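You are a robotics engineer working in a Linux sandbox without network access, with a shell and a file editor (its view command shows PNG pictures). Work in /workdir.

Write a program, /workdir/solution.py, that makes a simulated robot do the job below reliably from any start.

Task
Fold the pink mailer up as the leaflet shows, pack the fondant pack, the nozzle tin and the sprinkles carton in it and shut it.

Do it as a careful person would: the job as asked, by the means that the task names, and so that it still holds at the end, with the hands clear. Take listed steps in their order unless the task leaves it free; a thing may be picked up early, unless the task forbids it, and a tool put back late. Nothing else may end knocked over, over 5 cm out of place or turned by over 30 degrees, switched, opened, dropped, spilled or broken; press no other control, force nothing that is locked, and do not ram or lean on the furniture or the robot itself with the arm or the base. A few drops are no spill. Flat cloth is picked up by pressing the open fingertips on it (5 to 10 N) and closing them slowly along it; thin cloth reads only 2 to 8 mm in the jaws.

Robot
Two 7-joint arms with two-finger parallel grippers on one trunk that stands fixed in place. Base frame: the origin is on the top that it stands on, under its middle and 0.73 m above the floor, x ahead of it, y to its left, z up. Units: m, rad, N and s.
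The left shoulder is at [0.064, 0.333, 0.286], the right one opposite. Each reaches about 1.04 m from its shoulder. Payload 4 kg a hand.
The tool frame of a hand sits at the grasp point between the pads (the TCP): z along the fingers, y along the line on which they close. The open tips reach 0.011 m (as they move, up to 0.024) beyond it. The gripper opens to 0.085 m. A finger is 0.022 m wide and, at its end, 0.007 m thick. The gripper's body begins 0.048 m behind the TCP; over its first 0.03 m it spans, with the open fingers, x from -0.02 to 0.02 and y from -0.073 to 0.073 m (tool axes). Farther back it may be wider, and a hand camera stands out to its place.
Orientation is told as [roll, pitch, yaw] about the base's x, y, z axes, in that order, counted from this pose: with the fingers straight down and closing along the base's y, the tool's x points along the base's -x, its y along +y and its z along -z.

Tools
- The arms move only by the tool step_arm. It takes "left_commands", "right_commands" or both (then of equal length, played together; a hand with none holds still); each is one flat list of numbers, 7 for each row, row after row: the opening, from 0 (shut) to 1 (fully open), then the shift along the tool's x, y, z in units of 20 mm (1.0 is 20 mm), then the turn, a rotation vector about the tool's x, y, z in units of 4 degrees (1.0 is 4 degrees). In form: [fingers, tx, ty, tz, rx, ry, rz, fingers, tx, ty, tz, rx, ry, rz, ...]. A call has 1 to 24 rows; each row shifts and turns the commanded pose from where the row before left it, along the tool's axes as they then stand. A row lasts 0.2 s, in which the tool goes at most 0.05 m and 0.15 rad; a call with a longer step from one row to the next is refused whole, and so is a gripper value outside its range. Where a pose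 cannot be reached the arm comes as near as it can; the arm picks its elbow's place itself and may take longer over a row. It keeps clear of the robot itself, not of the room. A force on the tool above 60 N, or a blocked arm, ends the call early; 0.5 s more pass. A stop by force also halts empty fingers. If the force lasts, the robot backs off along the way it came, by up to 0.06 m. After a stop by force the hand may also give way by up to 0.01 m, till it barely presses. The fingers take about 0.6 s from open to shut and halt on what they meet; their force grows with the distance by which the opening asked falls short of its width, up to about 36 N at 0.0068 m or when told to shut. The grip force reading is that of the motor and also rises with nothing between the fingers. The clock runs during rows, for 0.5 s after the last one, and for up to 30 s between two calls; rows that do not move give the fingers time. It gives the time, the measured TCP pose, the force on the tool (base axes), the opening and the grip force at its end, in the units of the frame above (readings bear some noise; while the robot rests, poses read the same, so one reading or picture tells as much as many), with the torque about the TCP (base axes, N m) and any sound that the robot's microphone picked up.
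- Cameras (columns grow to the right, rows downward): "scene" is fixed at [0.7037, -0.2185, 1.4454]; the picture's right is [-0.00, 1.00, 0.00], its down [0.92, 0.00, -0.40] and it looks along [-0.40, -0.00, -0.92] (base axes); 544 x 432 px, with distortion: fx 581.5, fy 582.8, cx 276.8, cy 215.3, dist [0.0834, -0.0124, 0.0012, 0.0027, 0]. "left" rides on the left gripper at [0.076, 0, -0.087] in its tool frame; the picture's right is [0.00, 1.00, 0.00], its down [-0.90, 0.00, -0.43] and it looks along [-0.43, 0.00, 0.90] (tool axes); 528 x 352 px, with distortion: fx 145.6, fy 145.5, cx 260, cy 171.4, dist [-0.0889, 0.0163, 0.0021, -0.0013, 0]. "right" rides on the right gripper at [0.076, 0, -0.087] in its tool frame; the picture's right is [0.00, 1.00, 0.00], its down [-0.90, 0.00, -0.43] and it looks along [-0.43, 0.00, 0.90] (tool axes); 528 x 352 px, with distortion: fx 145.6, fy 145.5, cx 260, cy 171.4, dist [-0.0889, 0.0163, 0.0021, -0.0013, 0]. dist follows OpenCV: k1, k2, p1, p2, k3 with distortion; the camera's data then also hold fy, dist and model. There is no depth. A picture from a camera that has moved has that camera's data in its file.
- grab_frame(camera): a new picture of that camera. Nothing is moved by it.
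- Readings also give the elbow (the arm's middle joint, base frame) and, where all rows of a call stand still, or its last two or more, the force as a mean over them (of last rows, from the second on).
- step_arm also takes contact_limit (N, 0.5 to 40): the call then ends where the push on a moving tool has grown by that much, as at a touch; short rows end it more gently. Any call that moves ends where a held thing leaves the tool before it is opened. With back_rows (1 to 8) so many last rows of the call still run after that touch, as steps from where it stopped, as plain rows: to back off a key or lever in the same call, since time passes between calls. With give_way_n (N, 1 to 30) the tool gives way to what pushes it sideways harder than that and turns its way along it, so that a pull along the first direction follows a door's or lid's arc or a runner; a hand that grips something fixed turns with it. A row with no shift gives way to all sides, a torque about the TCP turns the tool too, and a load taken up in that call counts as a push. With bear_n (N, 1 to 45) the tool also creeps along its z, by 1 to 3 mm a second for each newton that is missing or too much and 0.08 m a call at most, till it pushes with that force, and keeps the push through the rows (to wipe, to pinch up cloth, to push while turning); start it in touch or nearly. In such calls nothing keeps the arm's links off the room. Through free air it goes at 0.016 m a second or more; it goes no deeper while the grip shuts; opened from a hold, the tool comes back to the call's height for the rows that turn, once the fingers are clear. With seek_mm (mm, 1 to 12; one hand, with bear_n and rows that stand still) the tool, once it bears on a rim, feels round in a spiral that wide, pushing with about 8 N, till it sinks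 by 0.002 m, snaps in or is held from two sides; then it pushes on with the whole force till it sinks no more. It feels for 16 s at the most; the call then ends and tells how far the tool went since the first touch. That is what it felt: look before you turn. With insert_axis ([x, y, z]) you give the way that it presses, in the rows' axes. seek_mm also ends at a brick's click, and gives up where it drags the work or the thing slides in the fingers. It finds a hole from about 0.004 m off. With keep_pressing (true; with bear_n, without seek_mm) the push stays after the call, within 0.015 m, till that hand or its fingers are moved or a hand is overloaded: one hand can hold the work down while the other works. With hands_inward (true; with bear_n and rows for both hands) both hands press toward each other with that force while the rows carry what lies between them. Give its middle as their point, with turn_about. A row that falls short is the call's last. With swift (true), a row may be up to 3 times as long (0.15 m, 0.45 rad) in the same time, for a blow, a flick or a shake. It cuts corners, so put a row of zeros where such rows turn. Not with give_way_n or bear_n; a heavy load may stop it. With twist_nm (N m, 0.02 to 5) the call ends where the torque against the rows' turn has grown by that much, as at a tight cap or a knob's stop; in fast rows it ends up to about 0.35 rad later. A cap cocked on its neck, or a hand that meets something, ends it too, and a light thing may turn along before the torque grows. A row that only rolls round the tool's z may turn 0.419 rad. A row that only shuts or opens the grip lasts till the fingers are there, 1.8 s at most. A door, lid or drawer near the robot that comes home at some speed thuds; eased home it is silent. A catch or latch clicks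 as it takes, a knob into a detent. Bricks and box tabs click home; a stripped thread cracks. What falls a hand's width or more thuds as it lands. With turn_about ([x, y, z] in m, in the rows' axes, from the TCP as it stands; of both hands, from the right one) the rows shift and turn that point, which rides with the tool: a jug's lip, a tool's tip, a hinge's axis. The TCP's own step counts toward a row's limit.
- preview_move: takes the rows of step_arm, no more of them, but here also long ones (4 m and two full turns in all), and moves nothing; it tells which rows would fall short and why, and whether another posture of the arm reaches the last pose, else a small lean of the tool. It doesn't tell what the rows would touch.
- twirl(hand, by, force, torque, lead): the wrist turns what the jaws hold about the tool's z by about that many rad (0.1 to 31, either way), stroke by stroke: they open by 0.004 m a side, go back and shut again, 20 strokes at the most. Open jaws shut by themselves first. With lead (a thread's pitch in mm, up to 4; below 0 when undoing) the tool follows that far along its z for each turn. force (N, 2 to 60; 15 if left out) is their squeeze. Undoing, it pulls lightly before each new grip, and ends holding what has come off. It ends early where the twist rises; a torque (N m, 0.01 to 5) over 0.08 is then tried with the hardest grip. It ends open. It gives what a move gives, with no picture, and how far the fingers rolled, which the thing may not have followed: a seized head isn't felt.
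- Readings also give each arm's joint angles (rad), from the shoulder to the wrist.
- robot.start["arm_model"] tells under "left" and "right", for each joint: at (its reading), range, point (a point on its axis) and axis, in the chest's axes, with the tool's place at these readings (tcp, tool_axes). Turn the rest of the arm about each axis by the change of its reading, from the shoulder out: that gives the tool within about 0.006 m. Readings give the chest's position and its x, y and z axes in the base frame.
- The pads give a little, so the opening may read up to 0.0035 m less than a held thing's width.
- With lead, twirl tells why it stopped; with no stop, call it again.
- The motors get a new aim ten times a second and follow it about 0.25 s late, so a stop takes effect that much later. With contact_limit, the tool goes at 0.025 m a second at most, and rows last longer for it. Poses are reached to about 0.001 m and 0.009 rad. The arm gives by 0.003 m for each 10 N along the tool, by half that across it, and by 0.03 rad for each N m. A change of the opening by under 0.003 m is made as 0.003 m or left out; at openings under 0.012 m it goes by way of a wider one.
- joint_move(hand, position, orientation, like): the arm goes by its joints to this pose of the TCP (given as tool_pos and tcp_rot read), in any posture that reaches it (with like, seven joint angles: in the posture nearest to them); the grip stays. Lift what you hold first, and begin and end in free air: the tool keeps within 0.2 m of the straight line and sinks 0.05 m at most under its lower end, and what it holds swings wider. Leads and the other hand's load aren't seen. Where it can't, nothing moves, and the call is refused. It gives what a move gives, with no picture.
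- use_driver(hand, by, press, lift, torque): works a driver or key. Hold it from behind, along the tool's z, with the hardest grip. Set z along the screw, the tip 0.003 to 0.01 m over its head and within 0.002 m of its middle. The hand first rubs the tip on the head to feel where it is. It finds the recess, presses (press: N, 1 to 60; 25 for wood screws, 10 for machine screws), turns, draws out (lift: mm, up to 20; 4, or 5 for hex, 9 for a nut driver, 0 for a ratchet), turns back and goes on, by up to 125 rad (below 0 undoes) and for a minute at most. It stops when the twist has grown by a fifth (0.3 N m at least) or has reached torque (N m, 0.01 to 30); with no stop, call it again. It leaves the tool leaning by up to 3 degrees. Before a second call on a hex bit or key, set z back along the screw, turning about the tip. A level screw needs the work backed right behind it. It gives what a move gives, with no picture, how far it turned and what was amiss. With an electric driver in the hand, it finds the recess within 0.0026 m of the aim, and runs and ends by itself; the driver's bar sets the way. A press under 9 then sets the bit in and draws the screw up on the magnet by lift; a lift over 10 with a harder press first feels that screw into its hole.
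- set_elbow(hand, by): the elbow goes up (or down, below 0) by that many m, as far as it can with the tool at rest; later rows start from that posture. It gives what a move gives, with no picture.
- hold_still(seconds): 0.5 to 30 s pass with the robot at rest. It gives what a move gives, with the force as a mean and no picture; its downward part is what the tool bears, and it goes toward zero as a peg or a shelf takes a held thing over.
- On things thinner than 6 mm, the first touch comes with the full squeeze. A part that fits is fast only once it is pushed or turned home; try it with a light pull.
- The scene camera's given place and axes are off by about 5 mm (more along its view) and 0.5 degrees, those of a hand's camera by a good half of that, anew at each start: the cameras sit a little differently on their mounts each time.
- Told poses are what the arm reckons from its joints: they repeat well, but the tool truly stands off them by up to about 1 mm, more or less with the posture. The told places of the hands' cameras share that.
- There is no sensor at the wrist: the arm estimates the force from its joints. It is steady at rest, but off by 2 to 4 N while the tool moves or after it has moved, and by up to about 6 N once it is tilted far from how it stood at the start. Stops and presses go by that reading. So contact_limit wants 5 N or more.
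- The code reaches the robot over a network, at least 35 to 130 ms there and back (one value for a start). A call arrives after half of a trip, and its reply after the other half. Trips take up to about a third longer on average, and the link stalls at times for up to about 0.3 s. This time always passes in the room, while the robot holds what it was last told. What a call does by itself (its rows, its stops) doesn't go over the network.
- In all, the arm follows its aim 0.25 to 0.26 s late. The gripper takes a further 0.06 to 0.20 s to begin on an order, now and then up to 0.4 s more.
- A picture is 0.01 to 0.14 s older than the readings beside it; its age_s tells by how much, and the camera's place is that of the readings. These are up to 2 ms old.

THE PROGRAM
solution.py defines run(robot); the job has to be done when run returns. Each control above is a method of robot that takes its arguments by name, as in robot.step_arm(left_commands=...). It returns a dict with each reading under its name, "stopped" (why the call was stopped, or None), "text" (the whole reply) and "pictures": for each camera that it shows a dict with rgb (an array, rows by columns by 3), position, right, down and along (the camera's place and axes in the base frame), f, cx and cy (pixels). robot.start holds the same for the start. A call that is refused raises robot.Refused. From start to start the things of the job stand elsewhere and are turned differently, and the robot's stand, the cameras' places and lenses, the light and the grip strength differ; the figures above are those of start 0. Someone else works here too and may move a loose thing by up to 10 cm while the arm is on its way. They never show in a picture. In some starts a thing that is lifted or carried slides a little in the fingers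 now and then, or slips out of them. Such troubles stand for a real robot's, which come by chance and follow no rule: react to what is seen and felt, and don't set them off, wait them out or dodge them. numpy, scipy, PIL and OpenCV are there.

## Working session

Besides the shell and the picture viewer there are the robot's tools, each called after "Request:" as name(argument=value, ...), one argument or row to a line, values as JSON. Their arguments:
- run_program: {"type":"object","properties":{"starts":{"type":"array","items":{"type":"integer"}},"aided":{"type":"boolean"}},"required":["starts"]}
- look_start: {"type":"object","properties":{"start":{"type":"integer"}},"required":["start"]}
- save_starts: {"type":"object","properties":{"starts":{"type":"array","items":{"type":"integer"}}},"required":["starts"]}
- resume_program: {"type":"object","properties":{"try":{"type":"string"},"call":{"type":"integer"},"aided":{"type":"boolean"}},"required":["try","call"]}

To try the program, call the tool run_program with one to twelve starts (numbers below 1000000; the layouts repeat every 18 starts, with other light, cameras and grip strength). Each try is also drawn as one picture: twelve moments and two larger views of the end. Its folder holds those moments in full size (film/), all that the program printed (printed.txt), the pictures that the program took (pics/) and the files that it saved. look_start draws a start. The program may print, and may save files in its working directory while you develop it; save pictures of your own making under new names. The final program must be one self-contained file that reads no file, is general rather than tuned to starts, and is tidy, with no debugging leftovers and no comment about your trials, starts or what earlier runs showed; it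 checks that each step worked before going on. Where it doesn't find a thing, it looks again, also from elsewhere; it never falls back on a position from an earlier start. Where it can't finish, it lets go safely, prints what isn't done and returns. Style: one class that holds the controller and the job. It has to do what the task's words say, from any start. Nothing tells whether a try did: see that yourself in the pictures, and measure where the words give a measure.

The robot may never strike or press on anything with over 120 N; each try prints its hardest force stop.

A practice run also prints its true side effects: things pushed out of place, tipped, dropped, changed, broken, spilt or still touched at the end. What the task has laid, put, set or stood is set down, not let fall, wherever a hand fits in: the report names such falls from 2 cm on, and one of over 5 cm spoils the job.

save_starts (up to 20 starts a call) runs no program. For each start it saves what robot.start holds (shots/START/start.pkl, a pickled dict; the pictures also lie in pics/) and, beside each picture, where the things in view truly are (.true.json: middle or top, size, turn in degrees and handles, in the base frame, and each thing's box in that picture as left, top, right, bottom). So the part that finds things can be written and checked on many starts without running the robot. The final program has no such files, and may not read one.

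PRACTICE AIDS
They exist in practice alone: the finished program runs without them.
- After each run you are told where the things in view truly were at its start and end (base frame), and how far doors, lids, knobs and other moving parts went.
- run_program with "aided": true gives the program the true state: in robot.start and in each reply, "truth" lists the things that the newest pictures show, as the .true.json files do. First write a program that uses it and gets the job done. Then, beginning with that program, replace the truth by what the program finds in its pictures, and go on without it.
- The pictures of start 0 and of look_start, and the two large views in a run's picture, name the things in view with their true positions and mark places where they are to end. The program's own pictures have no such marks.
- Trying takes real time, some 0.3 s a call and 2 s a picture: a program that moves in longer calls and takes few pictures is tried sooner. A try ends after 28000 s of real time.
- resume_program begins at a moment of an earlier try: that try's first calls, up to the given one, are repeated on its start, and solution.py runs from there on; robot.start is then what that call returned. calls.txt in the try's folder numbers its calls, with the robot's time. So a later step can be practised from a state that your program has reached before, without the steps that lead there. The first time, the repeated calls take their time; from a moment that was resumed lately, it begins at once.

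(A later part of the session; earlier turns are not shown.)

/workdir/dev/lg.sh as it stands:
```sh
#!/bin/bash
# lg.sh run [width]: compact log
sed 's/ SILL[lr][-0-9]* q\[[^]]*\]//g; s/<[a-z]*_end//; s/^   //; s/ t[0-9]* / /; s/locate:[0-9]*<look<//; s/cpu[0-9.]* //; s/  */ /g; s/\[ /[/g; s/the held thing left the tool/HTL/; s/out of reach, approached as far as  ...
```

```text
truly, at the start (base frame, m): pink mailer middle [0.169, 0.113, 0.002], turned -80.0 degrees; fondant pack middle [0.0, 0.55, 0.012], turned -140.0 degrees; pink mailer inside top [0.173, 0.113, 0.003], turned -80.0 degrees; nozzle tin middle [0.107, -0.192, 0.011], turned 125.0 degrees; sprinkles carton middle [0.282, -0.186, 0.013], turned 33.0 degrees; leaflet middle [0.482, 0.548, 0.133], turned -92.0 degrees; pink mailer right lid wing middle [0.357, 0.031, 0.002], turned to 0.0 degrees (shut 90.0, open 0.0); pink mailer lid middle [0.336, 0.143, 0.002], turned to -0.0 degrees (shut 90.0, open 0.0); pink mailer right back ear middle [0.274, 0.005, 0.002], turned to 0.0 degrees (shut 90.0, open 0.0); pink mailer tuck flap middle [0.415, 0.157, 0.002], turned to -0.0 degrees (shut 90.0, open 0.0); pink mailer back wall middle [0.253, 0.128, 0.002], turned to -0.0 degrees (shut 90.0, open 0.0); pink mailer right outer wall middle [0.192, -0.018, 0.002], turned to -0.0 degrees (shut 90.0, open 0.0); pink mailer right wall top middle [0.198, -0.05, 0.002], turned to 0.0 degrees (shut 90.0, open 0.0); pink mailer right inner wall middle [0.204, -0.081, 0.002], turned to 0.0 degrees (shut 90.0, open 0.0); pink mailer left lid wing middle [0.316, 0.254, 0.002], turned to 0.0 degrees (shut 90.0, open 0.0); pink mailer left back ear middle [0.23, 0.25, 0.002], turned to 0.0 degrees (shut 90.0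, open 0.0)
truly, at the end (base frame, m): pink mailer left wall top middle [0.167, -0.191, 0.059], turned to 92.9 degrees (shut 90.0, open 0.0); leaflet middle [0.482, 0.548, 0.133], turned -92.0 degrees; pink mailer left outer wall middle [0.167, -0.194, 0.031], turned to 89.5 degrees (shut 90.0, open 0.0); pink mailer left lid wing middle [0.166, -0.183, 0.037], turned to 88.5 degrees (shut 90.0, open 0.0); pink mailer front wall middle [0.224, -0.091, 0.03], turned to 89.8 degrees (shut 90.0, open 0.0); pink mailer lid middle [0.167, -0.09, 0.058], turned to 91.0 degrees (shut 90.0, open 0.0); pink mailer back wall middle [0.112, -0.09, 0.031], turned to 90.6 degrees (shut 90.0, open 0.0); pink mailer right wall top middle [0.169, 0.01, 0.059], turned to 91.4 degrees (shut 90.0, open 0.0); pink mailer right outer wall middle [0.169, 0.013, 0.031], turned to 89.5 degrees (shut 90.0, open 0.0); pink mailer right inner wall middle [0.169, 0.006, 0.031], turned to 88.4 degrees (shut 90.0, open 0.0)
truly, parts that move: pink mailer right lid wing turns from 90 (shut) to 0 (open) degrees: 0 at the start, 0 to 94.2 on the way, 88 at the end; pink mailer lid turns from 90 (shut) to 0 (open) degrees: -0 at the start, -0.4 to 91 on the way, 91 at the end; pink mailer right back ear turns from 90 (shut) to 0 (open) degrees: 0 at the start, 0 to 150 on the way, 89.5 at the end; pink mailer tuck flap turns from 90 (shut) to 0 (open) degrees: -0 at the start, -0 to 113.6 on the way, 88.5 at the end; pink mailer back wall turns from 90 (shut) to 0 (open) degrees: -0 at the start, -0 to 91.3 on the way, 90.6 at the end; pink mailer right outer wall turns from 90 (shut) to 0 (open) degrees: -0 at the start, -0.1 to 90.5 on the way, 89.5 at the end; pink mailer right wall top turns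 from 90 (shut) to 0 (open) degrees: 0 at the start, 0 to 94.3 on the way, 91.4 at the end; pink mailer right inner wall turns from 90 (shut) to 0 (open) degrees: 0 at the start, 0 to 154.4 on the way, 88.4 at the end
Trouble while rolling a side wall in: stopped in row 3 (left hand): the arm was blocked (upper arm on something outside); the commanded pose is now the measured one.
Trouble while rolling a side wall in: stopped in row 3 (left hand): the arm was blocked (upper arm on something outside); the commanded pose is now the measured one.
Trouble while rolling a side wall in: stopped in row 2 (left hand): the arm was blocked (upper arm on something outside); the commanded pose is now the measured one.
Trouble while rolling a side wall in: stopped in row 5 (left hand): the arm was blocked (upper arm on something outside); the commanded pose is now the measured one.
Trouble while locking the first end: rolling a side wall in keeps failing.
Trouble while locking the first end: the fingers missed the card.
The mailer is folded, packed and shut.
end 639 1016.2

start 78: the program ran to its end; ended at 870 s after 563 calls; force stops 2, the hardest at 60 N; side effects: none; picture: runs/073_start78/film.png
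truly, at the start (base frame, m): pink mailer middle [0.184, 0.091, 0.002], turned -82.0 degrees; fondant pack middle [0.296, 0.324, 0.012], turned 84.0 degrees; pink mailer inside top [0.188, 0.091, 0.003], turned -82.0 degrees; nozzle tin middle [0.014, -0.106, 0.011], turned -70.0 degrees; sprinkles carton middle [0.142, -0.21, 0.013], turned 62.0 degrees; leaflet middle [0.507, 0.492, 0.133], turned -88.0 degrees; pink mailer right lid wing middle [0.368, 0.001, 0.002], turned to 0.0 degrees (shut 90.0, open 0.0); pink mailer right back ear middle [0.284, -0.022, 0.002], turned to 0.0 degrees (shut 90.0, open 0.0); pink mailer lid middle [0.352, 0.114, 0.002], turned to -0.0 degrees (shut 90.0, open 0.0); pink mailer tuck flap middle [0.431, 0.124, 0.002], turned to -0.0 degrees (shut 90.0, open 0.0); pink mailer back wall middle [0.269, 0.102, 0.002], turned to -0.0 degrees (shut 90.0, open 0.0); pink mailer right outer wall middle [0.202, -0.041, 0.002], turned to -0.0 degrees (shut 90.0, open 0.0); pink mailer right wall top middle [0.206, -0.073, 0.002], turned to 0.0 degrees (shut 90.0, open 0.0); pink mailer right inner wall middle [0.21, -0.104, 0.002], turned to 0.0 degrees (shut 90.0, open 0.0); pink mailer left lid wing middle [0.337, 0.226, 0.002], turned to 0.0 degrees (shut 90.0, open 0.0); pink mailer right front ear middle [0.117, -0.044, 0.002], turned to -0.0 degrees (shut 90.0, open 0.0)
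truly, at the end (base frame, m): leaflet middle [0.507, 0.492, 0.133], turned -88.0 degrees; pink mailer left wall top middle [0.169, -0.189, 0.059], turned to 92.7 degrees (shut 90.0, open 0.0); pink mailer left outer wall middle [0.169, -0.193, 0.031], turned to 89.6 degrees (shut 90.0, open 0.0); pink mailer left lid wing middle [0.169, -0.182, 0.037], turned to 88.1 degrees (shut 90.0, open 0.0); pink mailer left inner wall middle [0.169, -0.186, 0.031], turned to 87.4 degrees (shut 90.0, open 0.0); pink mailer front wall middle [0.228, -0.09, 0.03], turned to 89.2 degrees (shut 90.0, open 0.0); pink mailer lid middle [0.17, -0.089, 0.058], turned to 90.1 degrees (shut 90.0, open 0.0); pink mailer back wall middle [0.115, -0.088, 0.031], turned to 91.2 degrees (shut 90.0, open 0.0); pink mailer right wall top middle [0.172, 0.011, 0.06], turned to 88.9 degrees (shut 90.0, open 0.0); pink mailer right outer wall middle [0.173, 0.014, 0.031], turned to 89.6 degrees (shut 90.0, open 0.0); pink mailer right lid wing middle [0.172, 0.003, 0.037], turned to 87.9 degrees (shut 90.0, open 0.0)
truly, parts that move: pink mailer right lid wing turns from 90 (shut) to 0 (open) degrees: 0 at the start, -0.3 to 94 on the way, 87.9 at the end; pink mailer right back ear turns from 90 (shut) to 0 (open) degrees: 0 at the start, 0 to 151 on the way, 89.5 at the end; pink mailer lid turns from 90 (shut) to 0 (open) degrees: -0 at the start, -0.3 to 90.1 on the way, 90.1 at the end; pink mailer tuck flap turns from 90 (shut) to 0 (open) degrees: -0 at the start, -0.2 to 112.9 on the way, 89.5 at the end; pink mailer back wall turns from 90 (shut) to 0 (open) degrees: -0 at the start, -0.1 to 91.3 on the way, 91.2 at the end; pink mailer right outer wall turns from 90 (shut) to 0 (open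) degrees: -0 at the start, -0.1 to 90.5 on the way, 89.6 at the end; pink mailer right wall top turns from 90 (shut) to 0 (open) degrees: 0 at the start, -0.2 to 91.5 on the way, 88.9 at the end; pink mailer right inner wall turns from 90 (shut) to 0 (open) degrees: 0 at the start, -0.1 to 154.4 on the way, 90.1 at the end
Trouble while creasing the ears and inner wall of an end: stopped in row 5 (right hand): the force on the tool passed its limit at 60 N (the readings are from after the stop); the commanded pose is now the measured one.
Trouble while creasing the ears and inner wall of an end: stopped in row 3 (right hand): the force on the tool passed its limit at 60 N (the readings are from after the stop); the commanded pose is now the measured one.
The mailer is folded, packed and shut.
end 563 867.2

start 72: the program ran to its end; ended at 793 s after 491 calls; force stops 0; side effects: none; picture: runs/073_start72/film.png
truly, at the start (base frame, m): pink mailer middle [0.159, -0.081, 0.002], turned 68.0 degrees; fondant pack middle [0.109, -0.622, 0.012], turned -168.0 degrees; pink mailer inside top [0.155, -0.08, 0.003], turned 68.0 degrees; nozzle tin middle [0.305, 0.212, 0.011], turned 64.0 degrees; sprinkles carton middle [0.006, 0.182, 0.013], turned -155.0 degrees; pink mailer right front ear middle [0.284, 0.002, 0.002], turned to -0.0 degrees (shut 90.0, open 0.0); pink mailer right inner wall middle [0.233, 0.101, 0.002], turned to 0.0 degrees (shut 90.0, open 0.0); pink mailer front wall middle [0.238, -0.114, 0.002], turned to 0.0 degrees (shut 90.0, open 0.0); pink mailer right wall top middle [0.221, 0.071, 0.002], turned to 0.0 degrees (shut 90.0, open 0.0)
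truly, at the end (base frame, m): pink mailer left wall top middle [0.167, -0.19, 0.059], turned to 92.4 degrees (shut 90.0, open 0.0); pink mailer left outer wall middle [0.167, -0.193, 0.031], turned to 89.5 degrees (shut 90.0, open 0.0); pink mailer left lid wing middle [0.167, -0.182, 0.037], turned to 88.3 degrees (shut 90.0, open 0.0); pink mailer left inner wall middle [0.167, -0.186, 0.031], turned to 87.4 degrees (shut 90.0, open 0.0); pink mailer front wall middle [0.226, -0.091, 0.03], turned to 89.1 degrees (shut 90.0, open 0.0); pink mailer tuck flap middle [0.223, -0.09, 0.031], turned to 89.4 degrees (shut 90.0, open 0.0); pink mailer lid middle [0.168, -0.09, 0.058], turned to 90.2 degrees (shut 90.0, open 0.0); pink mailer back wall middle [0.113, -0.089, 0.031], turned to 91.3 degrees (shut 90.0, open 0.0); pink mailer right wall top middle [0.17, 0.011, 0.059], turned to 91.7 degrees (shut 90.0, open 0.0); pink mailer right outer wall middle [0.17, 0.014, 0.031], turned to 89.6 degrees (shut 90.0, open 0.0); pink mailer right lid wing middle [0.17, 0.003, 0.037], turned to 88.0 degrees (shut 90.0, open 0.0)
truly, parts that move: pink mailer right front ear turns from 90 (shut) to 0 (open) degrees: -0 at the start, -11.3 to 151.1 on the way, 89.5 at the end; pink mailer right inner wall turns from 90 (shut) to 0 (open) degrees: 0 at the start, 0 to 154.4 on the way, 87.3 at the end; pink mailer front wall turns from 90 (shut) to 0 (open) degrees: 0 at the start, 0 to 140.3 on the way, 89.1 at the end; pink mailer right wall top turns from 90 (shut) to 0 (open) degrees: 0 at the start, 0 to 94.4 on the way, 91.7 at the end; pink mailer right outer wall turns from 90 (shut) to 0 (open) degrees: -0 at the start, -0.1 to 90.5 on the way, 89.6 at the end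; pink mailer left front ear turns from 90 (shut) to 0 (open) degrees: -0 at the start, -11.3 to 152.5 on the way, 89.5 at the end; pink mailer right back ear turns from 90 (shut) to 0 (open) degrees: 0 at the start, 0 to 149.8 on the way, 89.5 at the end; pink mailer left inner wall turns from 90 (shut) to 0 (open) degrees: 0 at the start, -0.1 to 154.4 on the way, 87.4 at the end
The mailer is folded, packed and shut.
end 491 789.9

start 73: the program ran to its end; ended at 813 s after 523 calls; force stops 0; side effects: none; picture: runs/073_start73/film.png
truly, at the start (base frame, m): pink mailer middle [0.18, -0.076, 0.002], turned 121.0 degrees; fondant pack middle [0.189, -0.457, 0.012], turned -60.0 degrees; pink mailer inside top [0.177, -0.078, 0.003], turned 121.0 degrees; nozzle tin middle [0.237, 0.309, 0.011], turned 133.0 degrees; sprinkles carton middle [0.215, 0.18, 0.013], turned 107.0 degrees; pink mailer left inner wall middle [0.281, -0.244, 0.002], turned to 0.0 degrees (shut 90.0, open 0.0); pink mailer left wall top middle [0.265, -0.217, 0.002], turned to 0.0 degrees (shut 90.0, open 0.0); pink mailer front wall middle [0.253, -0.032, 0.002], turned to 0.0 degrees (shut 90.0, open 0.0); pink mailer right front ear middle [0.188, 0.075, 0.002], turned to -0.0 degrees (shut 90.0, open 0.0); pink mailer left front ear middle [0.317, -0.139, 0.002], turned to -0.0 degrees (shut 90.0, open 0.0); pink mailer left outer wall middle [0.248, -0.189, 0.002], turned to -0.0 degrees (shut 90.0, open 0.0); pink mailer left back ear middle [0.172, -0.226, 0.002], turned to 0.0 degrees (shut 90.0, open 0.0); pink mailer right outer wall middle [0.112, 0.038, 0.002], turned to -0.0 degrees (shut 90.0, open 0.0); pink mailer right wall top middle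 [0.095, 0.066, 0.002], turned to 0.0 degrees (shut 90.0, open 0.0); pink mailer right inner wall middle [0.079, 0.093, 0.002], turned to 0.0 degrees (shut 90.0, open 0.0)
truly, at the end (base frame, m): pink mailer left wall top middle [0.167, -0.191, 0.059], turned to 92.1 degrees (shut 90.0, open 0.0); pink mailer left outer wall middle [0.167, -0.195, 0.031], turned to 89.5 degrees (shut 90.0, open 0.0); pink mailer left lid wing middle [0.167, -0.184, 0.036], turned to 88.5 degrees (shut 90.0, open 0.0); pink mailer left inner wall middle [0.167, -0.188, 0.031], turned to 87.6 degrees (shut 90.0, open 0.0); pink mailer front wall middle [0.226, -0.092, 0.03], turned to 89.2 degrees (shut 90.0, open 0.0); pink mailer tuck flap middle [0.223, -0.092, 0.03], turned to 88.9 degrees (shut 90.0, open 0.0); pink mailer lid middle [0.168, -0.091, 0.058], turned to 90.7 degrees (shut 90.0, open 0.0); pink mailer back wall middle [0.113, -0.09, 0.031], turned to 91.2 degrees (shut 90.0, open 0.0); pink mailer right wall top middle [0.17, 0.009, 0.06], turned to 89.2 degrees (shut 90.0, open 0.0); pink mailer right outer wall middle [0.17, 0.012, 0.031], turned to 89.5 degrees (shut 90.0, open 0.0); pink mailer right inner wall middle [0.17, 0.005, 0.031], turned to 90.5 degrees (shut 90.0, open 0.0)
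truly, parts that move: pink mailer left inner wall turns from 90 (shut) to 0 (open) degrees: 0 at the start, 0 to 154.4 on the way, 87.6 at the end; pink mailer left wall top turns from 90 (shut) to 0 (open) degrees: 0 at the start, 0 to 95.2 on the way, 92.1 at the end; pink mailer front wall turns from 90 (shut) to 0 (open) degrees: 0 at the start, -0.1 to 140.6 on the way, 89.2 at the end; pink mailer right front ear turns from 90 (shut) to 0 (open) degrees: -0 at the start, -12 to 150.1 on the way, 89.5 at the end; pink mailer left front ear turns from 90 (shut) to 0 (open) degrees: -0 at the start, -0.7 to 151.9 on the way, 89.5 at the end; pink mailer left outer wall turns from 90 (shut) to 0 (open) degrees: -0 at the start, -0.1 to 90.6 on the way, 89.5 at the end; pink mailer left back ear turns from 90 (shut) to 0 (open) degrees: 0 at the start, 0 to 149.2 on the way, 89.5 at the end; pink mailer right outer wall turns from 90 (shut) to 0 (open) degrees: -0 at the start, -0.1 to 90.5 on the way, 89.5 at the end
Trouble while packing the nozzle tin: stopped in row 10 (left hand): the held thing left the tool; the commanded pose is now the measured one.
The mailer is folded, packed and shut.
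end 523 810.6

start 74: the program ran to its end; ended at 747 s after 495 calls; force stops 0; side effects: none; picture: runs/073_start74/film.png
truly, at the start (base frame, m): pink mailer middle [0.237, -0.083, 0.002], turned 91.0 degrees; fondant pack middle [0.224, -0.478, 0.012], turned 23.0 degrees; pink mailer inside top [0.233, -0.083, 0.003], turned 91.0 degrees; nozzle tin middle [0.321, 0.142, 0.011], turned -121.0 degrees; sprinkles carton middle [0.111, 0.137, 0.013], turned -138.0 degrees; pink mailer right front ear middle [0.318, 0.044, 0.002], turned to -0.0 degrees (shut 90.0, open 0.0); pink mailer front wall middle [0.322, -0.081, 0.002], turned to 0.0 degrees (shut 90.0, open 0.0); pink mailer right outer wall middle [0.234, 0.05, 0.002], turned to -0.0 degrees (shut 90.0, open 0.0); pink mailer right wall top middle [0.233, 0.082, 0.002], turned to 0.0 degrees (shut 90.0, open 0.0); pink mailer right inner wall middle [0.233, 0.114, 0.002], turned to 0.0 degrees (shut 90.0, open 0.0); pink mailer left front ear middle [0.324, -0.206, 0.002], turned to -0.0 degrees (shut 90.0, open 0.0); pink mailer right back ear middle [0.15, 0.04, 0.002], turned to 0.0 degrees (shut 90.0, open 0.0); pink mailer back wall middle [0.151, -0.085, 0.002], turned to -0.0 degrees (shut 90.0, open 0.0); pink mailer left outer wall middle [0.24, -0.215, 0.002], turned to -0.0 degrees (shut 90.0, open 0.0); pink mailer left wall top middle [0.241, -0.247, 0.002], turned to 0.0 degrees (shut 90.0, open 0.0); pink mailer left back ear middle [0.156, -0.209, 0.002], turned to 0.0 degrees (shut 90.0, open 0.0)
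truly, at the end (base frame, m): pink mailer left wall top middle [0.166, -0.191, 0.059], turned to 92.3 degrees (shut 90.0, open 0.0); pink mailer left outer wall middle [0.166, -0.195, 0.031], turned to 89.6 degrees (shut 90.0, open 0.0); pink mailer left lid wing middle [0.166, -0.184, 0.037], turned to 88.2 degrees (shut 90.0, open 0.0); pink mailer front wall middle [0.224, -0.092, 0.03], turned to 89.3 degrees (shut 90.0, open 0.0); pink mailer tuck flap middle [0.221, -0.092, 0.032], turned to 89.8 degrees (shut 90.0, open 0.0); pink mailer lid middle [0.167, -0.091, 0.059], turned to 89.7 degrees (shut 90.0, open 0.0); pink mailer back wall middle [0.111, -0.091, 0.031], turned to 91.1 degrees (shut 90.0, open 0.0); pink mailer right wall top middle [0.168, 0.009, 0.06], turned to 79.6 degrees (shut 90.0, open 0.0); pink mailer right outer wall middle [0.168, 0.012, 0.031], turned to 89.6 degrees (shut 90.0, open 0.0); pink mailer right inner wall middle [0.168, 0.005, 0.032], turned to 99.9 degrees (shut 90.0, open 0.0)
truly, parts that move: pink mailer right front ear turns from 90 (shut) to 0 (open) degrees: -0 at the start, -9.8 to 151.1 on the way, 89.5 at the end; pink mailer front wall turns from 90 (shut) to 0 (open) degrees: 0 at the start, 0 to 139.5 on the way, 89.3 at the end; pink mailer right outer wall turns from 90 (shut) to 0 (open) degrees: -0 at the start, -0.1 to 90.5 on the way, 89.6 at the end; pink mailer right wall top turns from 90 (shut) to 0 (open) degrees: 0 at the start, -3.3 to 81.3 on the way, 79.6 at the end; pink mailer right inner wall turns from 90 (shut) to 0 (open) degrees: 0 at the start, 0 to 154.3 on the way, 99.9 at the end; pink mailer left front ear turns from 90 (shut) to 0 (open) degrees: -0 at the start, -0.7 to 150.6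 on the way, 89.5 at the end; pink mailer right back ear turns from 90 (shut) to 0 (open) degrees: 0 at the start, 0 to 151.1 on the way, 89.5 at the end; pink mailer back wall turns from 90 (shut) to 0 (open) degrees: -0 at the start, -0.1 to 91.3 on the way, 91.1 at the end
The mailer is folded, packed and shut.
end 495 745.0

start 75: the program ran to its end; ended at 895 s after 566 calls; force stops 0; side effects: none; picture: runs/073_start75/film.png
truly, at the start (base frame, m): pink mailer middle [0.179, -0.123, 0.002], turned 102.0 degrees; fondant pack middle [0.156, -0.602, 0.012], turned 102.0 degrees; pink mailer inside top [0.175, -0.124, 0.003], turned 102.0 degrees; nozzle tin middle [0.275, 0.118, 0.011], turned 114.0 degrees; sprinkles carton middle [0.036, 0.175, 0.013], turned 50.0 degrees; pink mailer front wall middle [0.262, -0.105, 0.002], turned to 0.0 degrees (shut 90.0, open 0.0); pink mailer left inner wall middle [0.221, -0.315, 0.002], turned to 0.0 degrees (shut 90.0, open 0.0); pink mailer right front ear middle [0.235, 0.017, 0.002], turned to -0.0 degrees (shut 90.0, open 0.0); pink mailer left wall top middle [0.214, -0.284, 0.002], turned to 0.0 degrees (shut 90.0, open 0.0); pink mailer left front ear middle [0.288, -0.227, 0.002], turned to -0.0 degrees (shut 90.0, open 0.0)
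truly, at the end (base frame, m): pink mailer left wall top middle [0.169, -0.191, 0.059], turned to 91.8 degrees (shut 90.0, open 0.0); pink mailer left outer wall middle [0.169, -0.195, 0.031], turned to 89.6 degrees (shut 90.0, open 0.0); pink mailer left lid wing middle [0.168, -0.184, 0.036], turned to 88.0 degrees (shut 90.0, open 0.0); pink mailer front wall middle [0.225, -0.091, 0.03], turned to 89.6 degrees (shut 90.0, open 0.0); pink mailer lid middle [0.168, -0.091, 0.058], turned to 91.1 degrees (shut 90.0, open 0.0); pink mailer right wall top middle [0.168, 0.009, 0.06], turned to 89.9 degrees (shut 90.0, open 0.0); pink mailer right outer wall middle [0.168, 0.012, 0.031], turned to 89.6 degrees (shut 90.0, open 0.0); pink mailer right inner wall middle [0.168, 0.006, 0.031], turned to 90.5 degrees (shut 90.0, open 0.0)
truly, parts that move: pink mailer front wall turns from 90 (shut) to 0 (open) degrees: 0 at the start, 0 to 141.2 on the way, 89.6 at the end; pink mailer left inner wall turns from 90 (shut) to 0 (open) degrees: 0 at the start, -0.1 to 154.4 on the way, 87.2 at the end; pink mailer right front ear turns from 90 (shut) to 0 (open) degrees: -0 at the start, -13.2 to 150.8 on the way, 89.5 at the end; pink mailer left wall top turns from 90 (shut) to 0 (open) degrees: 0 at the start, -0.1 to 95 on the way, 91.8 at the end; pink mailer left front ear turns from 90 (shut) to 0 (open) degrees: -0 at the start, -0.7 to 152.3 on the way, 89.5 at the end; pink mailer left outer wall turns from 90 (shut) to 0 (open) degrees: -0 at the start, -0.1 to 90.6 on the way, 89.6 at the end; pink mailer left back ear turns from 90 (shut) to 0 (open) degrees: 0 at the start, 0 to 149.7 on the way, 89.5 at the end; pink mailer right inner wall turns from 90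 (shut) to 0 (open) degrees: 0 at the start, 0 to 154.2 on the way, 90.5 at the end
Trouble while moving the nozzle tin aside: the nozzle tin is not where it was.
Trouble while packing the nozzle tin: stopped in row 8 (left hand): the held thing left the tool; the commanded pose is now the measured one.
The mailer is folded, packed and shut.
end 566 892.2

start 76: the program ran to its end; ended at 728 s after 480 calls; force stops 0; side effects: none; picture: runs/073_start76/film.png
truly, at the start (base frame, m): pink mailer middle [0.198, -0.139, 0.002], turned 90.0 degrees; fondant pack middle [0.22, -0.449, 0.012], turned -144.0 degrees; pink mailer inside top [0.194, -0.139, 0.003], turned 90.0 degrees; nozzle tin middle [0.185, 0.181, 0.011], turned -123.0 degrees; sprinkles carton middle [0.206, 0.336, 0.013], turned -178.0 degrees; pink mailer right front ear middle [0.282, -0.014, 0.002], turned to -0.0 degrees (shut 90.0, open 0.0); pink mailer left front ear middle [0.282, -0.263, 0.002], turned to -0.0 degrees (shut 90.0, open 0.0); pink mailer right inner wall middle [0.197, 0.058, 0.002], turned to 0.0 degrees (shut 90.0, open 0.0); pink mailer right wall top middle [0.197, 0.026, 0.002], turned to 0.0 degrees (shut 90.0, open 0.0); pink mailer left inner wall middle [0.198, -0.335, 0.002], turned to 0.0 degrees (shut 90.0, open 0.0); pink mailer left wall top middle [0.198, -0.303, 0.002], turned to 0.0 degrees (shut 90.0, open 0.0); pink mailer right outer wall middle [0.197, -0.006, 0.002], turned to -0.0 degrees (shut 90.0, open 0.0); pink mailer front wall middle [0.283, -0.139, 0.002], turned to 0.0 degrees (shut 90.0, open 0.0); pink mailer left outer wall middle [0.198, -0.271, 0.002], turned to -0.0 degrees (shut 90.0, open 0.0)
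truly, at the end (base frame, m): pink mailer left wall top middle [0.166, -0.192, 0.059], turned to 93.1 degrees (shut 90.0, open 0.0); pink mailer left outer wall middle [0.166, -0.195, 0.031], turned to 89.5 degrees (shut 90.0, open 0.0); pink mailer left lid wing middle [0.167, -0.184, 0.037], turned to 88.5 degrees (shut 90.0, open 0.0); pink mailer left inner wall middle [0.166, -0.188, 0.031], turned to 86.6 degrees (shut 90.0, open 0.0); pink mailer front wall middle [0.225, -0.092, 0.03], turned to 89.1 degrees (shut 90.0, open 0.0); pink mailer tuck flap middle [0.222, -0.092, 0.032], turned to 89.9 degrees (shut 90.0, open 0.0); pink mailer lid middle [0.167, -0.092, 0.059], turned to 89.7 degrees (shut 90.0, open 0.0); pink mailer back wall middle [0.112, -0.091, 0.031], turned to 91.3 degrees (shut 90.0, open 0.0); pink mailer right wall top middle [0.169, 0.009, 0.06], turned to 87.9 degrees (shut 90.0, open 0.0); pink mailer right outer wall middle [0.169, 0.012, 0.031], turned to 89.5 degrees (shut 90.0, open 0.0); pink mailer right lid wing middle [0.169, 0.001, 0.037], turned to 88.5 degrees (shut 90.0, open 0.0)
truly, parts that move: pink mailer right front ear turns from 90 (shut) to 0 (open) degrees: -0 at the start, -10.1 to 150.9 on the way, 89.5 at the end; pink mailer left front ear turns from 90 (shut) to 0 (open) degrees: -0 at the start, -0.7 to 151.7 on the way, 89.5 at the end; pink mailer right inner wall turns from 90 (shut) to 0 (open) degrees: 0 at the start, 0 to 154.3 on the way, 91.3 at the end; pink mailer right wall top turns from 90 (shut) to 0 (open) degrees: 0 at the start, 0 to 90.6 on the way, 87.9 at the end; pink mailer left inner wall turns from 90 (shut) to 0 (open) degrees: 0 at the start, -0.1 to 154.3 on the way, 86.6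 at the end; pink mailer left wall top turns from 90 (shut) to 0 (open) degrees: 0 at the start, 0 to 95 on the way, 93.1 at the end; pink mailer right outer wall turns from 90 (shut) to 0 (open) degrees: -0 at the start, -0.1 to 90.6 on the way, 89.5 at the end; pink mailer front wall turns from 90 (shut) to 0 (open) degrees: 0 at the start, 0 to 139.7 on the way, 89.1 at the end
Trouble while moving the nozzle tin aside: the nozzle tin is not where it was.
The mailer is folded, packed and shut.
end 480 726.4

start 83: the program ran to its end; ended at 837 s after 535 calls; force stops 0; side effects: none; picture: runs/073_start83/film.png
truly, at the start (base frame, m): pink mailer middle [0.26, -0.159, 0.002], turned 78.0 degrees; fondant pack middle [0.279, -0.536, 0.012], turned 56.0 degrees; pink mailer inside top [0.256, -0.159, 0.003], turned 78.0 degrees; nozzle tin middle [0.233, 0.14, 0.011], turned -134.0 degrees; sprinkles carton middle [0.056, 0.107, 0.013], turned -152.0 degrees; pink mailer right front ear middle [0.368, -0.055, 0.002], turned to -0.0 degrees (shut 90.0, open 0.0); pink mailer front wall middle [0.343, -0.177, 0.002], turned to -0.0 degrees (shut 90.0, open 0.0); pink mailer left front ear middle [0.316, -0.299, 0.002], turned to -0.0 degrees (shut 90.0, open 0.0); pink mailer left inner wall middle [0.219, -0.352, 0.002], turned to 0.0 degrees (shut 90.0, open 0.0); pink mailer right outer wall middle [0.287, -0.03, 0.002], turned to -0.0 degrees (shut 90.0, open 0.0); pink mailer right wall top middle [0.294, 0.002, 0.002], turned to 0.0 degrees (shut 90.0, open 0.0); pink mailer right inner wall middle [0.3, 0.033, 0.002], turned to 0.0 degrees (shut 90.0, open 0.0); pink mailer left wall top middle [0.226, -0.321, 0.002],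 turned to 0.0 degrees (shut 90.0, open 0.0); pink mailer left outer wall middle [0.232, -0.289, 0.002], turned to -0.0 degrees (shut 90.0, open 0.0); pink mailer right back ear middle [0.203, -0.02, 0.002], turned to 0.0 degrees (shut 90.0, open 0.0); pink mailer left back ear middle [0.152, -0.264, 0.002], turned to 0.0 degrees (shut 90.0, open 0.0)
truly, at the end (base frame, m): pink mailer left wall top middle [0.167, -0.191, 0.059], turned to 93.3 degrees (shut 90.0, open 0.0); pink mailer left outer wall middle [0.167, -0.194, 0.031], turned to 89.6 degrees (shut 90.0, open 0.0); pink mailer left lid wing middle [0.167, -0.184, 0.036], turned to 88.1 degrees (shut 90.0, open 0.0); pink mailer left inner wall middle [0.167, -0.188, 0.031], turned to 86.7 degrees (shut 90.0, open 0.0); pink mailer front wall middle [0.225, -0.091, 0.03], turned to 89.3 degrees (shut 90.0, open 0.0); pink mailer tuck flap middle [0.222, -0.091, 0.03], turned to 88.7 degrees (shut 90.0, open 0.0); pink mailer lid middle [0.168, -0.091, 0.058], turned to 90.9 degrees (shut 90.0, open 0.0); pink mailer back wall middle [0.112, -0.09, 0.031], turned to 91.1 degrees (shut 90.0, open 0.0); pink mailer right wall top middle [0.169, 0.009, 0.059], turned to 91.1 degrees (shut 90.0, open 0.0); pink mailer right outer wall middle [0.169, 0.013, 0.031], turned to 89.6 degrees (shut 90.0, open 0.0); pink mailer right inner wall middle [0.169, 0.006, 0.031], turned to 89.2 degrees (shut 90.0, open 0.0)
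truly, parts that move: pink mailer right front ear turns from 90 (shut) to 0 (open) degrees: -0 at the start, -0.6 to 150.7 on the way, 89.5 at the end; pink mailer front wall turns from 90 (shut) to 0 (open) degrees: -0 at the start, -0 to 140.8 on the way, 89.3 at the end; pink mailer left front ear turns from 90 (shut) to 0 (open) degrees: -0 at the start, -12.5 to 151 on the way, 89.5 at the end; pink mailer left inner wall turns from 90 (shut) to 0 (open) degrees: 0 at the start, 0 to 154.4 on the way, 86.7 at the end; pink mailer right outer wall turns from 90 (shut) to 0 (open) degrees: -0 at the start, -0.1 to 90.5 on the way, 89.6 at the end; pink mailer right wall top turns from 90 (shut) to 0 (open) degrees: 0 at the start, 0 to 94.1 on the way, 91.1 at the end; pink mailer right inner wall turns from 90 (shut) to 0 (open) degrees: 0 at the start, 0 to 154.5 on the way, 89.2 at the end; pink mailer left wall top turns from 90 (shut) to 0 (open) degrees: 0 at the start, 0 to 95 on the way, 93.3 at the end
Trouble while moving the sprinkles carton aside: the sprinkles carton is not where it was.
Trouble while folding the front wall: the fold front rests at 20 degrees.
The mailer is folded, packed and shut.
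end 535 834.2

start 84: the program ran to its end; ended at 933 s after 623 calls; force stops 1, the hardest at 91 N; side effects: none; picture: runs/073_start84/film.png
truly, at the start (base frame, m): pink mailer middle [0.223, -0.234, 0.002], turned 77.0 degrees; fondant pack middle [0.175, -0.571, 0.012], turned 173.0 degrees; pink mailer inside top [0.219, -0.233, 0.003], turned 77.0 degrees; nozzle tin middle [0.268, 0.231, 0.011], turned 113.0 degrees; sprinkles carton middle [0.112, 0.065, 0.013], turned -130.0 degrees; pink mailer right front ear middle [0.334, -0.132, 0.002], turned to -0.0 degrees (shut 90.0, open 0.0); pink mailer right inner wall middle [0.268, -0.043, 0.002], turned to 0.0 degrees (shut 90.0, open 0.0); pink mailer right wall top middle [0.261, -0.074, 0.002], turned to 0.0 degrees (shut 90.0, open 0.0); pink mailer right outer wall middle [0.253, -0.105, 0.002], turned to -0.0 degrees (shut 90.0, open 0.0); pink mailer right back ear middle [0.17, -0.093, 0.002], turned to 0.0 degrees (shut 90.0, open 0.0); pink mailer front wall middle [0.306, -0.254, 0.002], turned to 0.0 degrees (shut 90.0, open 0.0); pink mailer back wall middle [0.14, -0.214, 0.002], turned to -0.0 degrees (shut 90.0, open 0.0); pink mailer right lid wing middle [0.083, -0.085, 0.002], turned to 0.0 degrees (shut 90.0, open 0.0); pink mailer left front ear middle [0.276, -0.375, 0.002], turned to -0.0 degrees (shut 90.0, open 0.0); pink mailer lid middle [0.058, -0.195, 0.002], turned to -0.0 degrees (shut 90.0, open 0.0); pink mailer left inner wall middle [0.178, -0.425, 0.002], turned to 0.0 degrees (shut 90.0, open 0.0)
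truly, at the end (base frame, m): pink mailer left wall top middle [0.167, -0.19, 0.059], turned to 93.0 degrees (shut 90.0, open 0.0); pink mailer left outer wall middle [0.167, -0.194, 0.031], turned to 89.6 degrees (shut 90.0, open 0.0); pink mailer left lid wing middle [0.167, -0.183, 0.036], turned to 88.3 degrees (shut 90.0, open 0.0); pink mailer front wall middle [0.224, -0.09, 0.03], turned to 89.1 degrees (shut 90.0, open 0.0); pink mailer lid middle [0.167, -0.09, 0.058], turned to 90.5 degrees (shut 90.0, open 0.0); pink mailer back wall middle [0.111, -0.09, 0.031], turned to 91.3 degrees (shut 90.0, open 0.0); pink mailer right wall top middle [0.167, 0.01, 0.06], turned to 86.9 degrees (shut 90.0, open 0.0); pink mailer right outer wall middle [0.167, 0.013, 0.031], turned to 89.5 degrees (shut 90.0, open 0.0); pink mailer right inner wall middle [0.167, 0.007, 0.031], turned to 92.8 degrees (shut 90.0, open 0.0)
truly, parts that move: pink mailer right front ear turns from 90 (shut) to 0 (open) degrees: -0 at the start, -0.8 to 150.7 on the way, 89.5 at the end; pink mailer right inner wall turns from 90 (shut) to 0 (open) degrees: 0 at the start, 0 to 154.5 on the way, 92.8 at the end; pink mailer right wall top turns from 90 (shut) to 0 (open) degrees: 0 at the start, -4.1 to 90.6 on the way, 86.9 at the end; pink mailer right outer wall turns from 90 (shut) to 0 (open) degrees: -0 at the start, -0.1 to 90.5 on the way, 89.5 at the end; pink mailer right back ear turns from 90 (shut) to 0 (open) degrees: 0 at the start, 0 to 149.6 on the way, 89.5 at the end; pink mailer front wall turns from 90 (shut) to 0 (open) degrees: 0 at the start, 0 to 140.2 on the way, 89.1 at the end; pink mailer back wall turns from 90 (shut) to 0 (open) degrees: -0 at the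 start, -0.1 to 91.3 on the way, 91.3 at the end; pink mailer right lid wing turns from 90 (shut) to 0 (open) degrees: 0 at the start, -0.6 to 93.6 on the way, 88.4 at the end
Trouble while moving the sprinkles carton aside: the sprinkles carton is not where it was.
Trouble while rolling a side wall in: out of reach, approached as far as the arm can: row 3 (row 3: joint 4 at its end (1 is at the shoulder); short by 0.009 m and 0.0 rad).
Trouble while rolling a side wall in: out of reach, approached as far as the arm can: row 3 (row 3: joint 4 at its end (1 is at the shoulder); short by 0.009 m and 0.0 rad).
Trouble while rolling a side wall in: out of reach, approached as far as the arm can: row 4 (row 4: joint 4 at its end (1 is at the shoulder); short by 0.011 m and 0.017 rad).
Trouble while rolling a side wall in: stopped in row 3 (right hand): the force on the tool passed its limit at 91 N (the readings are from after the stop); the commanded pose is now the measured one.
The mailer is folded, packed and shut.
end 623 930.4
```

```bash
cd /workdir; dev/lg.sh 073_start77 200 | sed -n '/STEP 5/,/STEP 6/p' | sed -n '18,62p' | cut -c1-190; grep -h MEND runs/073_*/log.txt | wc -l; grep MEND runs/073_start7[246]/log.txt | cut -c6-80 | head -30
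```

```text
c219 take:1222<raise_back |R [-100 55 46] g34 F[1 -1 -2] 
c220 grip:268<pinch |L [100 54 44] g3 F[1 1 4] |R [-99 55 44] g3 F[1 -1 -1] 
c221 grip:268<stroke |L [100 54 45] g34 F[0 1 -2] |R [-100 54 46] g3 F[1 1 0] 
c222 stroke:1229<raise_back |L [100 26 97] g34 F[1 1 -1] 
c223 stroke:1231<raise_back |R [-101 42 42] g3 F[1 1 3] 
c224 take:1222<raise_back |L [100 42 42] g34 F[-1 1 0] 
c225 grip:268<pinch |L [100 42 42] g3 F[-2 0 0] |R [-100 42 42] g3 F[2 1 3] 
c226 grip:268<stroke |L [101 42 42] g3 F[0 2 2] |R [-100 42 43] g34 F[2 0 -1] 
c227 stroke:1229<raise_back |R [-99 29 100] g34 F[2 -1 -1] 
c228 stroke:1231<raise_back |L [101 26 32] g3 F[1 2 7] 
 LOOK confirm lrs d0.3 m0.012 v69 at[312.8 -57.6 118.9] err[-0.2 0.4 0.3] back=63/64 baea+=90/92 ri+=9/12 baea-=85/85 ri-=8/10 in-=88/89
 GAUGE back 64
c232 take:1222<raise_back |L [100 26 32] g3 F[1 2 7] |R [-100 38 34] g34 F[0 0 -2] 
c233 grip:268<pinch |L [99 26 32] g3 F[1 2 7] |R [-100 38 33] g3 F[1 0 -1] 
c234 slide:1132<raise_back |L [126 48 32] g3 F[0 -2 6] |R [-42 156 33] g3 F[-3 -1 5] 
c235 grip:268<stroke |L [100 25 33] g34 F[0 0 -1] |R [-99 38 33] g3 F[0 0 3] 
c236 stroke:1229<raise_back |L [100 1 85] g34 F[-2 1 0] 
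c237 stroke:1231<raise_back |R [-99 28 23] g3 F[0 0 5] 
c238 slide:1132<raise_back |R [-106 60 23] g3 F[1 -4 9] 
c239 grip:268 |L [108 -33 84] g0 F[-2 1 0] |R [-98 25 23] g3 F[1 -5 10] 
c240 travel:321<approach |L [190 8 89] g0 F[0 1 -1] |R [-98 25 23] g3 F[1 -5 10] 
 LOOK approach lr d0.4 m0.012 v71 at[191.9 -70.2 94.9] err[-0.1 0.8 -0.3] back=87/87 frea+=86/87 baea+=85/89 ri+=9/10 in+=88/88 baea-=85/89
c243 travel:321<approach |L [190 8 88] g0 F[-1 1 -1] |R [-104 26 23] g3 F[0 -4 10] 
 LOOK approach lr d0.3 m0.010 v73 at[191.5 -70. 94.9] err[-0.5 1. -0.2] in-=88/88
c246 slide:1132 |R [-109 28 22] g3 F[4 -2 6] 
c247 travel:321<approach |L [190 9 88] g0 F[0 1 -1] |R [-103 27 22] g3 F[4 -1 6] 
 LOOK approach lr d0.4 m0.019 v75 at[187.2 -73. 96.5] err[0.2 -1. -0.4] baea-=78/89
c250 travel:321<approach |L [189 8 88] g0 F[1 0 0] |R [-106 27 22] g3 F[4 -2 7] 
 LOOK approach lr d0.4 m0.008 v77 at[187. -72.7 96.5] err[0. -0.7 -0.4] ri-=8/11 in-=88/89
c253 raise_outer:1262 |L [190 3 16] g0 F[0 2 1] |R [-106 26 23] g3 F[1 0 0] ['the left upper arm leant on something, up to 24 N', 'row 3 (left hand): the arm was blocked (upper arm on someth
TROUBLE Trouble while rolling a side wall in: stopped in row 3 (left hand): the arm was blocked (upper arm on something outside); the commanded pose is now the measured one.
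c254 grip:268 |L [191 4 17] g30 F[1 2 0] |R [-107 26 23] g3 F[0 0 0] ['the left upper arm leant on something, up to 10 N']
c255 withdraw:347 |L [194 -2 61] g30 F[1 2 -1] |R [-106 26 22] g3 F[1 0 0] 
c256 travel:321 |L [195 -3 127] g30 F[0 0 -1] |R [-106 26 23] g3 F[1 0 0] 
c257 travel:321<rest |L [371 -221 170] g30 F[-1 1 0] 
c258 swing:281<rest |L [370 -221 171] g30 F[-1 0 -1] 
 GAUGE ou+ 0
 LOOK locate:1621<review lrs d0.3 m0.013 v80 at[186.8 -70.6 96.7] err[-0.2 2.4 -0.2] front=79/80 ri+=9/11 in+=88/90 ri-=8/9 in-=88/88
 GAUGE ou+ 0
 LOOK locate:1621<review lrs d0.3 m0.013 v80 at[186.8 -70.6 96.7] err[-0.2 2.4 -0.3]OLD
c262 grip:268 |L [367 -222 170] g0 F[-1 0 -1] 
c263 travel:321<approach |L [189 7 88] g0 F[1 0 0] 
 LOOK approach lr d0.4 m0.008 v82 at[187.1 -72.1 96.6] err[0.1 0.9 -0.3] ri+=9/10
c266 slide:1132 |R [-110 27 23] g3 F[2 1 1] 
c267 travel:321<approach |L [189 6 88] g0 F[0 1 -1] 
28
073_start72/log.txt: MEND left [0.8 2.1 0.3] 0.004
073_start72/log.txt: MEND right [-1.3 -0.4 -2.1] 0.011
073_start74/log.txt: MEND left [-0.5  0.7 -2. ] 0.007
```

```bash
cd /workdir && dev/lg.sh 073_start84 200 | sed -n '/STEP 5/,/STEP 7/p' | grep -n -B9 -A3 TROUBLE | cut -c1-170 | awk 'NR<=16 || NR>40'
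```

```text
40- LOOK approach lr d0.2 m0.011 v75 at[192.1 -69.4 95.4] err[-0.9 1.6 -0.3] front=79/82 back=88/87 baea+=85/88 baea-=84/89
41-c262 travel:321<approach |L [190 8 89] g0 F[-2 -1 -1] |R [-105 28 23] g3 F[-1 -4 6] 
42- LOOK approach lr d0.2 m0.010 v77 at[191.8 -69.5 95.4] err[-1.2 1.5 -0.3] in+=88/88
43-c265 slide:1132 |L [190 8 89] g0 F[-2 -1 -1] |R [-110 30 23] g3 F[1 -1 8] 
44-c266 travel:321<approach |L [189 8 89] g0 F[0 1 0] |R [-104 28 23] g3 F[1 -1 8] 
45- LOOK approach lr d0.5 m0.017 v79 at[187.1 -72.8 96.9] err[-0.9 -0.8 -0. ] baea-=77/89 in-=88/87
46-c269 travel:321<approach |L [190 7 90] g0 F[-2 1 0] |R [-107 28 23] g3 F[0 -1 7] 
47- LOOK approach lr d0.2 m0.007 v81 at[186.5 -70.8 97. ] err[-0.5 1.2 0.1]
48-c272 raise_outer:1262 |L [188 8 18] g0 F[-1 0 1] |R [-109 28 23] g3 F[0 -1 7] ['left hand OOR: row 3 (row 3: joint 4 at its end (1 is at the shoulder); short by 0.009 
49:TROUBLE Trouble while rolling a side wall in: OOR: row 3 (row 3: joint 4 at its end (1 is at the shoulder); short by 0.009 m and 0.0 rad).
50-c273 grip:268 |L [188 8 19] g30 F[0 0 1] |R [-109 28 23] g3 F[0 -1 7] 
51-c274 withdraw:347 |L [193 0 63] g30 F[0 0 -1] |R [-109 28 23] g3 F[0 0 7] 
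52-c275 travel:321 |L [193 0 127] g30 F[-1 0 0] |R [-109 28 23] g3 F[0 -1 7] 
--
59-c281 grip:268 |L [365 -227 170] g0 F[-1 2 0] |R [-108 28 23] g3 F[-1 0 7] 
60-c282 travel:321<approach |L [190 8 89] g0 F[-1 2 0] |R [-108 28 23] g3 F[-1 0 7] 
97-c323 travel:321 |L [192 0 128] g30 F[-2 1 -1] 
--
186-c387 grip:268<take_front |L [240 -51 175] g54 F[0 0 -1] 
187-c388 travel:321<approach |L [55 -65 80] g54 F[0 0 0] 
188- LOOK approach lr d0.6 m0.001 v118 at[234. 112.7 69.8] err[-0. -0.3 -0.3] front=90/90 back=88/88
189-c391 take_front:1126 |L [56 -56 30] g54 F[-1 0 0] 
190-c392 grip:268<pinch |L [55 -57 26] g3 F[-1 1 0] 
191-c393 grip:268 |R [-361 -272 170] g0 F[0 2 0] 
192-c394 travel:321<approach |R [-189 9 90] g0 F[0 0 0] 
193- LOOK approach lr d0.3 m0.003 v120 at[235.3 113.2 70. ] err[1.3 0.2 -0.1] in-=74/89
194-c397 raise_outer:1262 |R [-188 9 51] g0 F[-5 -1 -1] ['row 3 (right hand): the force on the tool passed its limit at 91 N (the readings are from after the stop)']
195:TROUBLE Trouble while rolling a side wall in: stopped in row 3 (right hand): the force on the tool passed its limit at 91 N (the readings are from after the stop); th
196-c398 grip:268 |R [-187 9 50] g30 F[-3 0 0] 
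197-c399 withdraw:347 |R [-192 2 94] g30 F[-1 1 -1] 
198-c400 travel:321 |R [-192 2 126] g30 F[-2 1 -2] 
```

```bash
cd /workdir && for s in 073_start63 073_start78 072_start63; do echo == $s; dev/lg.sh $s 200 | grep -B6 "TROUBLE.*60 N" | grep -v TROUBLE | cut -c1-150; done; echo; dev/lg.sh 073_start83 200 | grep -B14 "TROUBLE.*rests" | cut -c1-150
```

```text
== 073_start63
c93 bear_down:1077<begin |R [-6 63 7] g69 F[-2 0 14] 
c94 lift:324<bear_down |L [-25 -128 71] g0 F[0 1 -1] |R [-6 62 6] g70 F[2 -3 21] 
c95 lift:324<bear_down |R [-6 62 6] g70 F[3 -3 23] 
c96 lift:324<bear_down |R [-6 62 6] g70 F[3 -4 25] 
c97 begin:1095 |L [-26 -128 9] g0 F[-1 0 0] |R [-6 62 6] g70 F[3 -4 25] 
c98 finish:1098 |L [-26 -117 12] g0 F[0 0 0] |R [-6 63 7] g68 F[2 -1 5] ['row 2 (right hand): the force on the tool passed its limit at 60 N (the read
== 073_start78
c156 fold_back_ear:1198 |L [127 78 81] g0 F[1 -1 -2] |R [-36 61 4] g71 F[-5 3 25] 
 LOOK confirm lrs d0.2 m0.009 v46 at[296.6 -4.9 90.1] err[-2.4 -2.9 -1. ] baea+=86/85
 GAUGE baea+ 85
c160 travel:321<fold_inner |L [239 5 82] g0 F[0 0 0] |R [-34 60 4] g71 F[-5 3 25] 
c161 fold_inner:1203 |L [239 6 9] g0 F[1 0 1] |R [-34 60 4] g71 F[-5 3 24] 
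c162 fold_inner:1204 |L [231 6 1] g0 F[0 -1 -1] |R [-35 61 4] g68 F[-1 2 6] ['row 5 (right hand): the force on the tool passed its limit at 60 N (the 
--
c179 lift:324<bear_down |R [-34 60 4] g70 F[-2 1 23] 
c180 lift:324<bear_down |R [-33 59 4] g71 F[-3 2 26] 
c181 travel:321<fold_inner |L [239 5 81] g0 F[0 -2 0] |R [-33 59 4] g71 F[-3 2 26] 
c182 fold_inner:1203 |L [239 5 8] g0 F[0 -1 0] |R [-33 59 4] g71 F[-2 2 26] 
c183 fold_inner:1204 |L [230 5 1] g0 F[18 -4 6] |R [-35 60 3] g72 F[-3 1 24] 
c184 fold_inner:1205 |L [228 5 1] g0 F[0 -2 0] |R [-36 61 4] g67 F[-1 0 5] ['row 3 (right hand): the force on the tool passed its limit at 60 N (the r
== 072_start63
c83 lift:316<bear_down |R [-25 8 5] g52 F[6 -5 22] 
c84 lift:316<bear_down |R [-25 8 5] g52 F[7 -5 27] 
c85 lift:316<bear_down |R [-25 9 5] g52 F[8 -5 29] 
c86 begin:1082 |L [-25 -127 8] g0 F[-1 -1 0] |R [-25 9 5] g52 F[8 -5 29] 
c87 fold_front:1101 |L [-27 -117 0] g0 F[1 -16 7] |R [-26 10 4] g52 F[7 3 26] 
c88 finish:1085 |L [-29 -115 0] g0 F[-1 1 0] |R [-26 11 5] g50 F[2 0 2] ['row 3 (right hand): the force on the tool passed its limit at 60 N (the read
--
c114 bear_down:1064<begin |R [-26 12 5] g50 F[6 -3 21] 
c115 lift:316<bear_down |R [-26 12 5] g52 F[6 -4 25] 
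c116 lift:316<bear_down |R [-26 12 5] g52 F[7 -5 27] 
c117 lift:316<bear_down |R [-26 12 5] g52 F[8 -5 29] 
c118 begin:1082 |L [-25 -129 8] g0 F[0 0 0] |R [-26 12 5] g52 F[8 -5 29] 
c119 fold_front:1101 |L [-26 -118 0] g0 F[-1 1 1] |R [-27 13 5] g50 F[3 -3 3] ['row 6 (right hand): the force on the tool passed its limit at 60 N (th

c87 bear_down:1076<begin |L [-25 11 10] g50 F[-2 1 -2] 
c88 bear_down:1077<begin |L [-26 10 5] g51 F[2 2 16] 
c89 lift:324<bear_down |L [-26 10 5] g52 F[3 4 24] 
c90 lift:324<bear_down |L [-26 10 5] g52 F[4 3 26] 
c91 lift:324<bear_down |L [-26 10 5] g52 F[3 3 28] 
c92 begin:1095 |L [-26 10 5] g52 F[3 4 28] |R [-25 -130 8] g0 F[1 0 2] 
c93 fold_front:1114 |L [-27 10 4] g53 F[4 11 30] |R [-25 -119 1] g0 F[1 -14 -1] 
c94 finish:1098 |L [-27 10 4] g53 F[4 11 30] |R [-25 -82 50] g0 F[1 -2 0] 
c95 wait:276<finish |L [-27 10 5] g53 F[3 10 30] |R [-24 -82 50] g0 F[1 -1 0] 
c96 finish:1100 |L [-27 10 5] g53 F[3 10 30] |R [-24 -115 81] g0 F[0 0 -1] 
c97 lift:324<finish |L [-26 5 63] g49 F[-3 2 -2] |R [-24 -115 81] g0 F[0 0 -1] ['row 3 (left hand): HTL']
c98 lift:324<finish |L [-25 6 76] g49 F[-2 3 -2] 
 LOOK confirm lrs d0.2 m0.001 v33 at[304.2 -10.2 79.4] err[0.2 -1.2 -0.2] front=19/20
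 GAUGE front 20
TROUBLE Trouble while folding the front wall: the fold front rests at 20 degrees.
```

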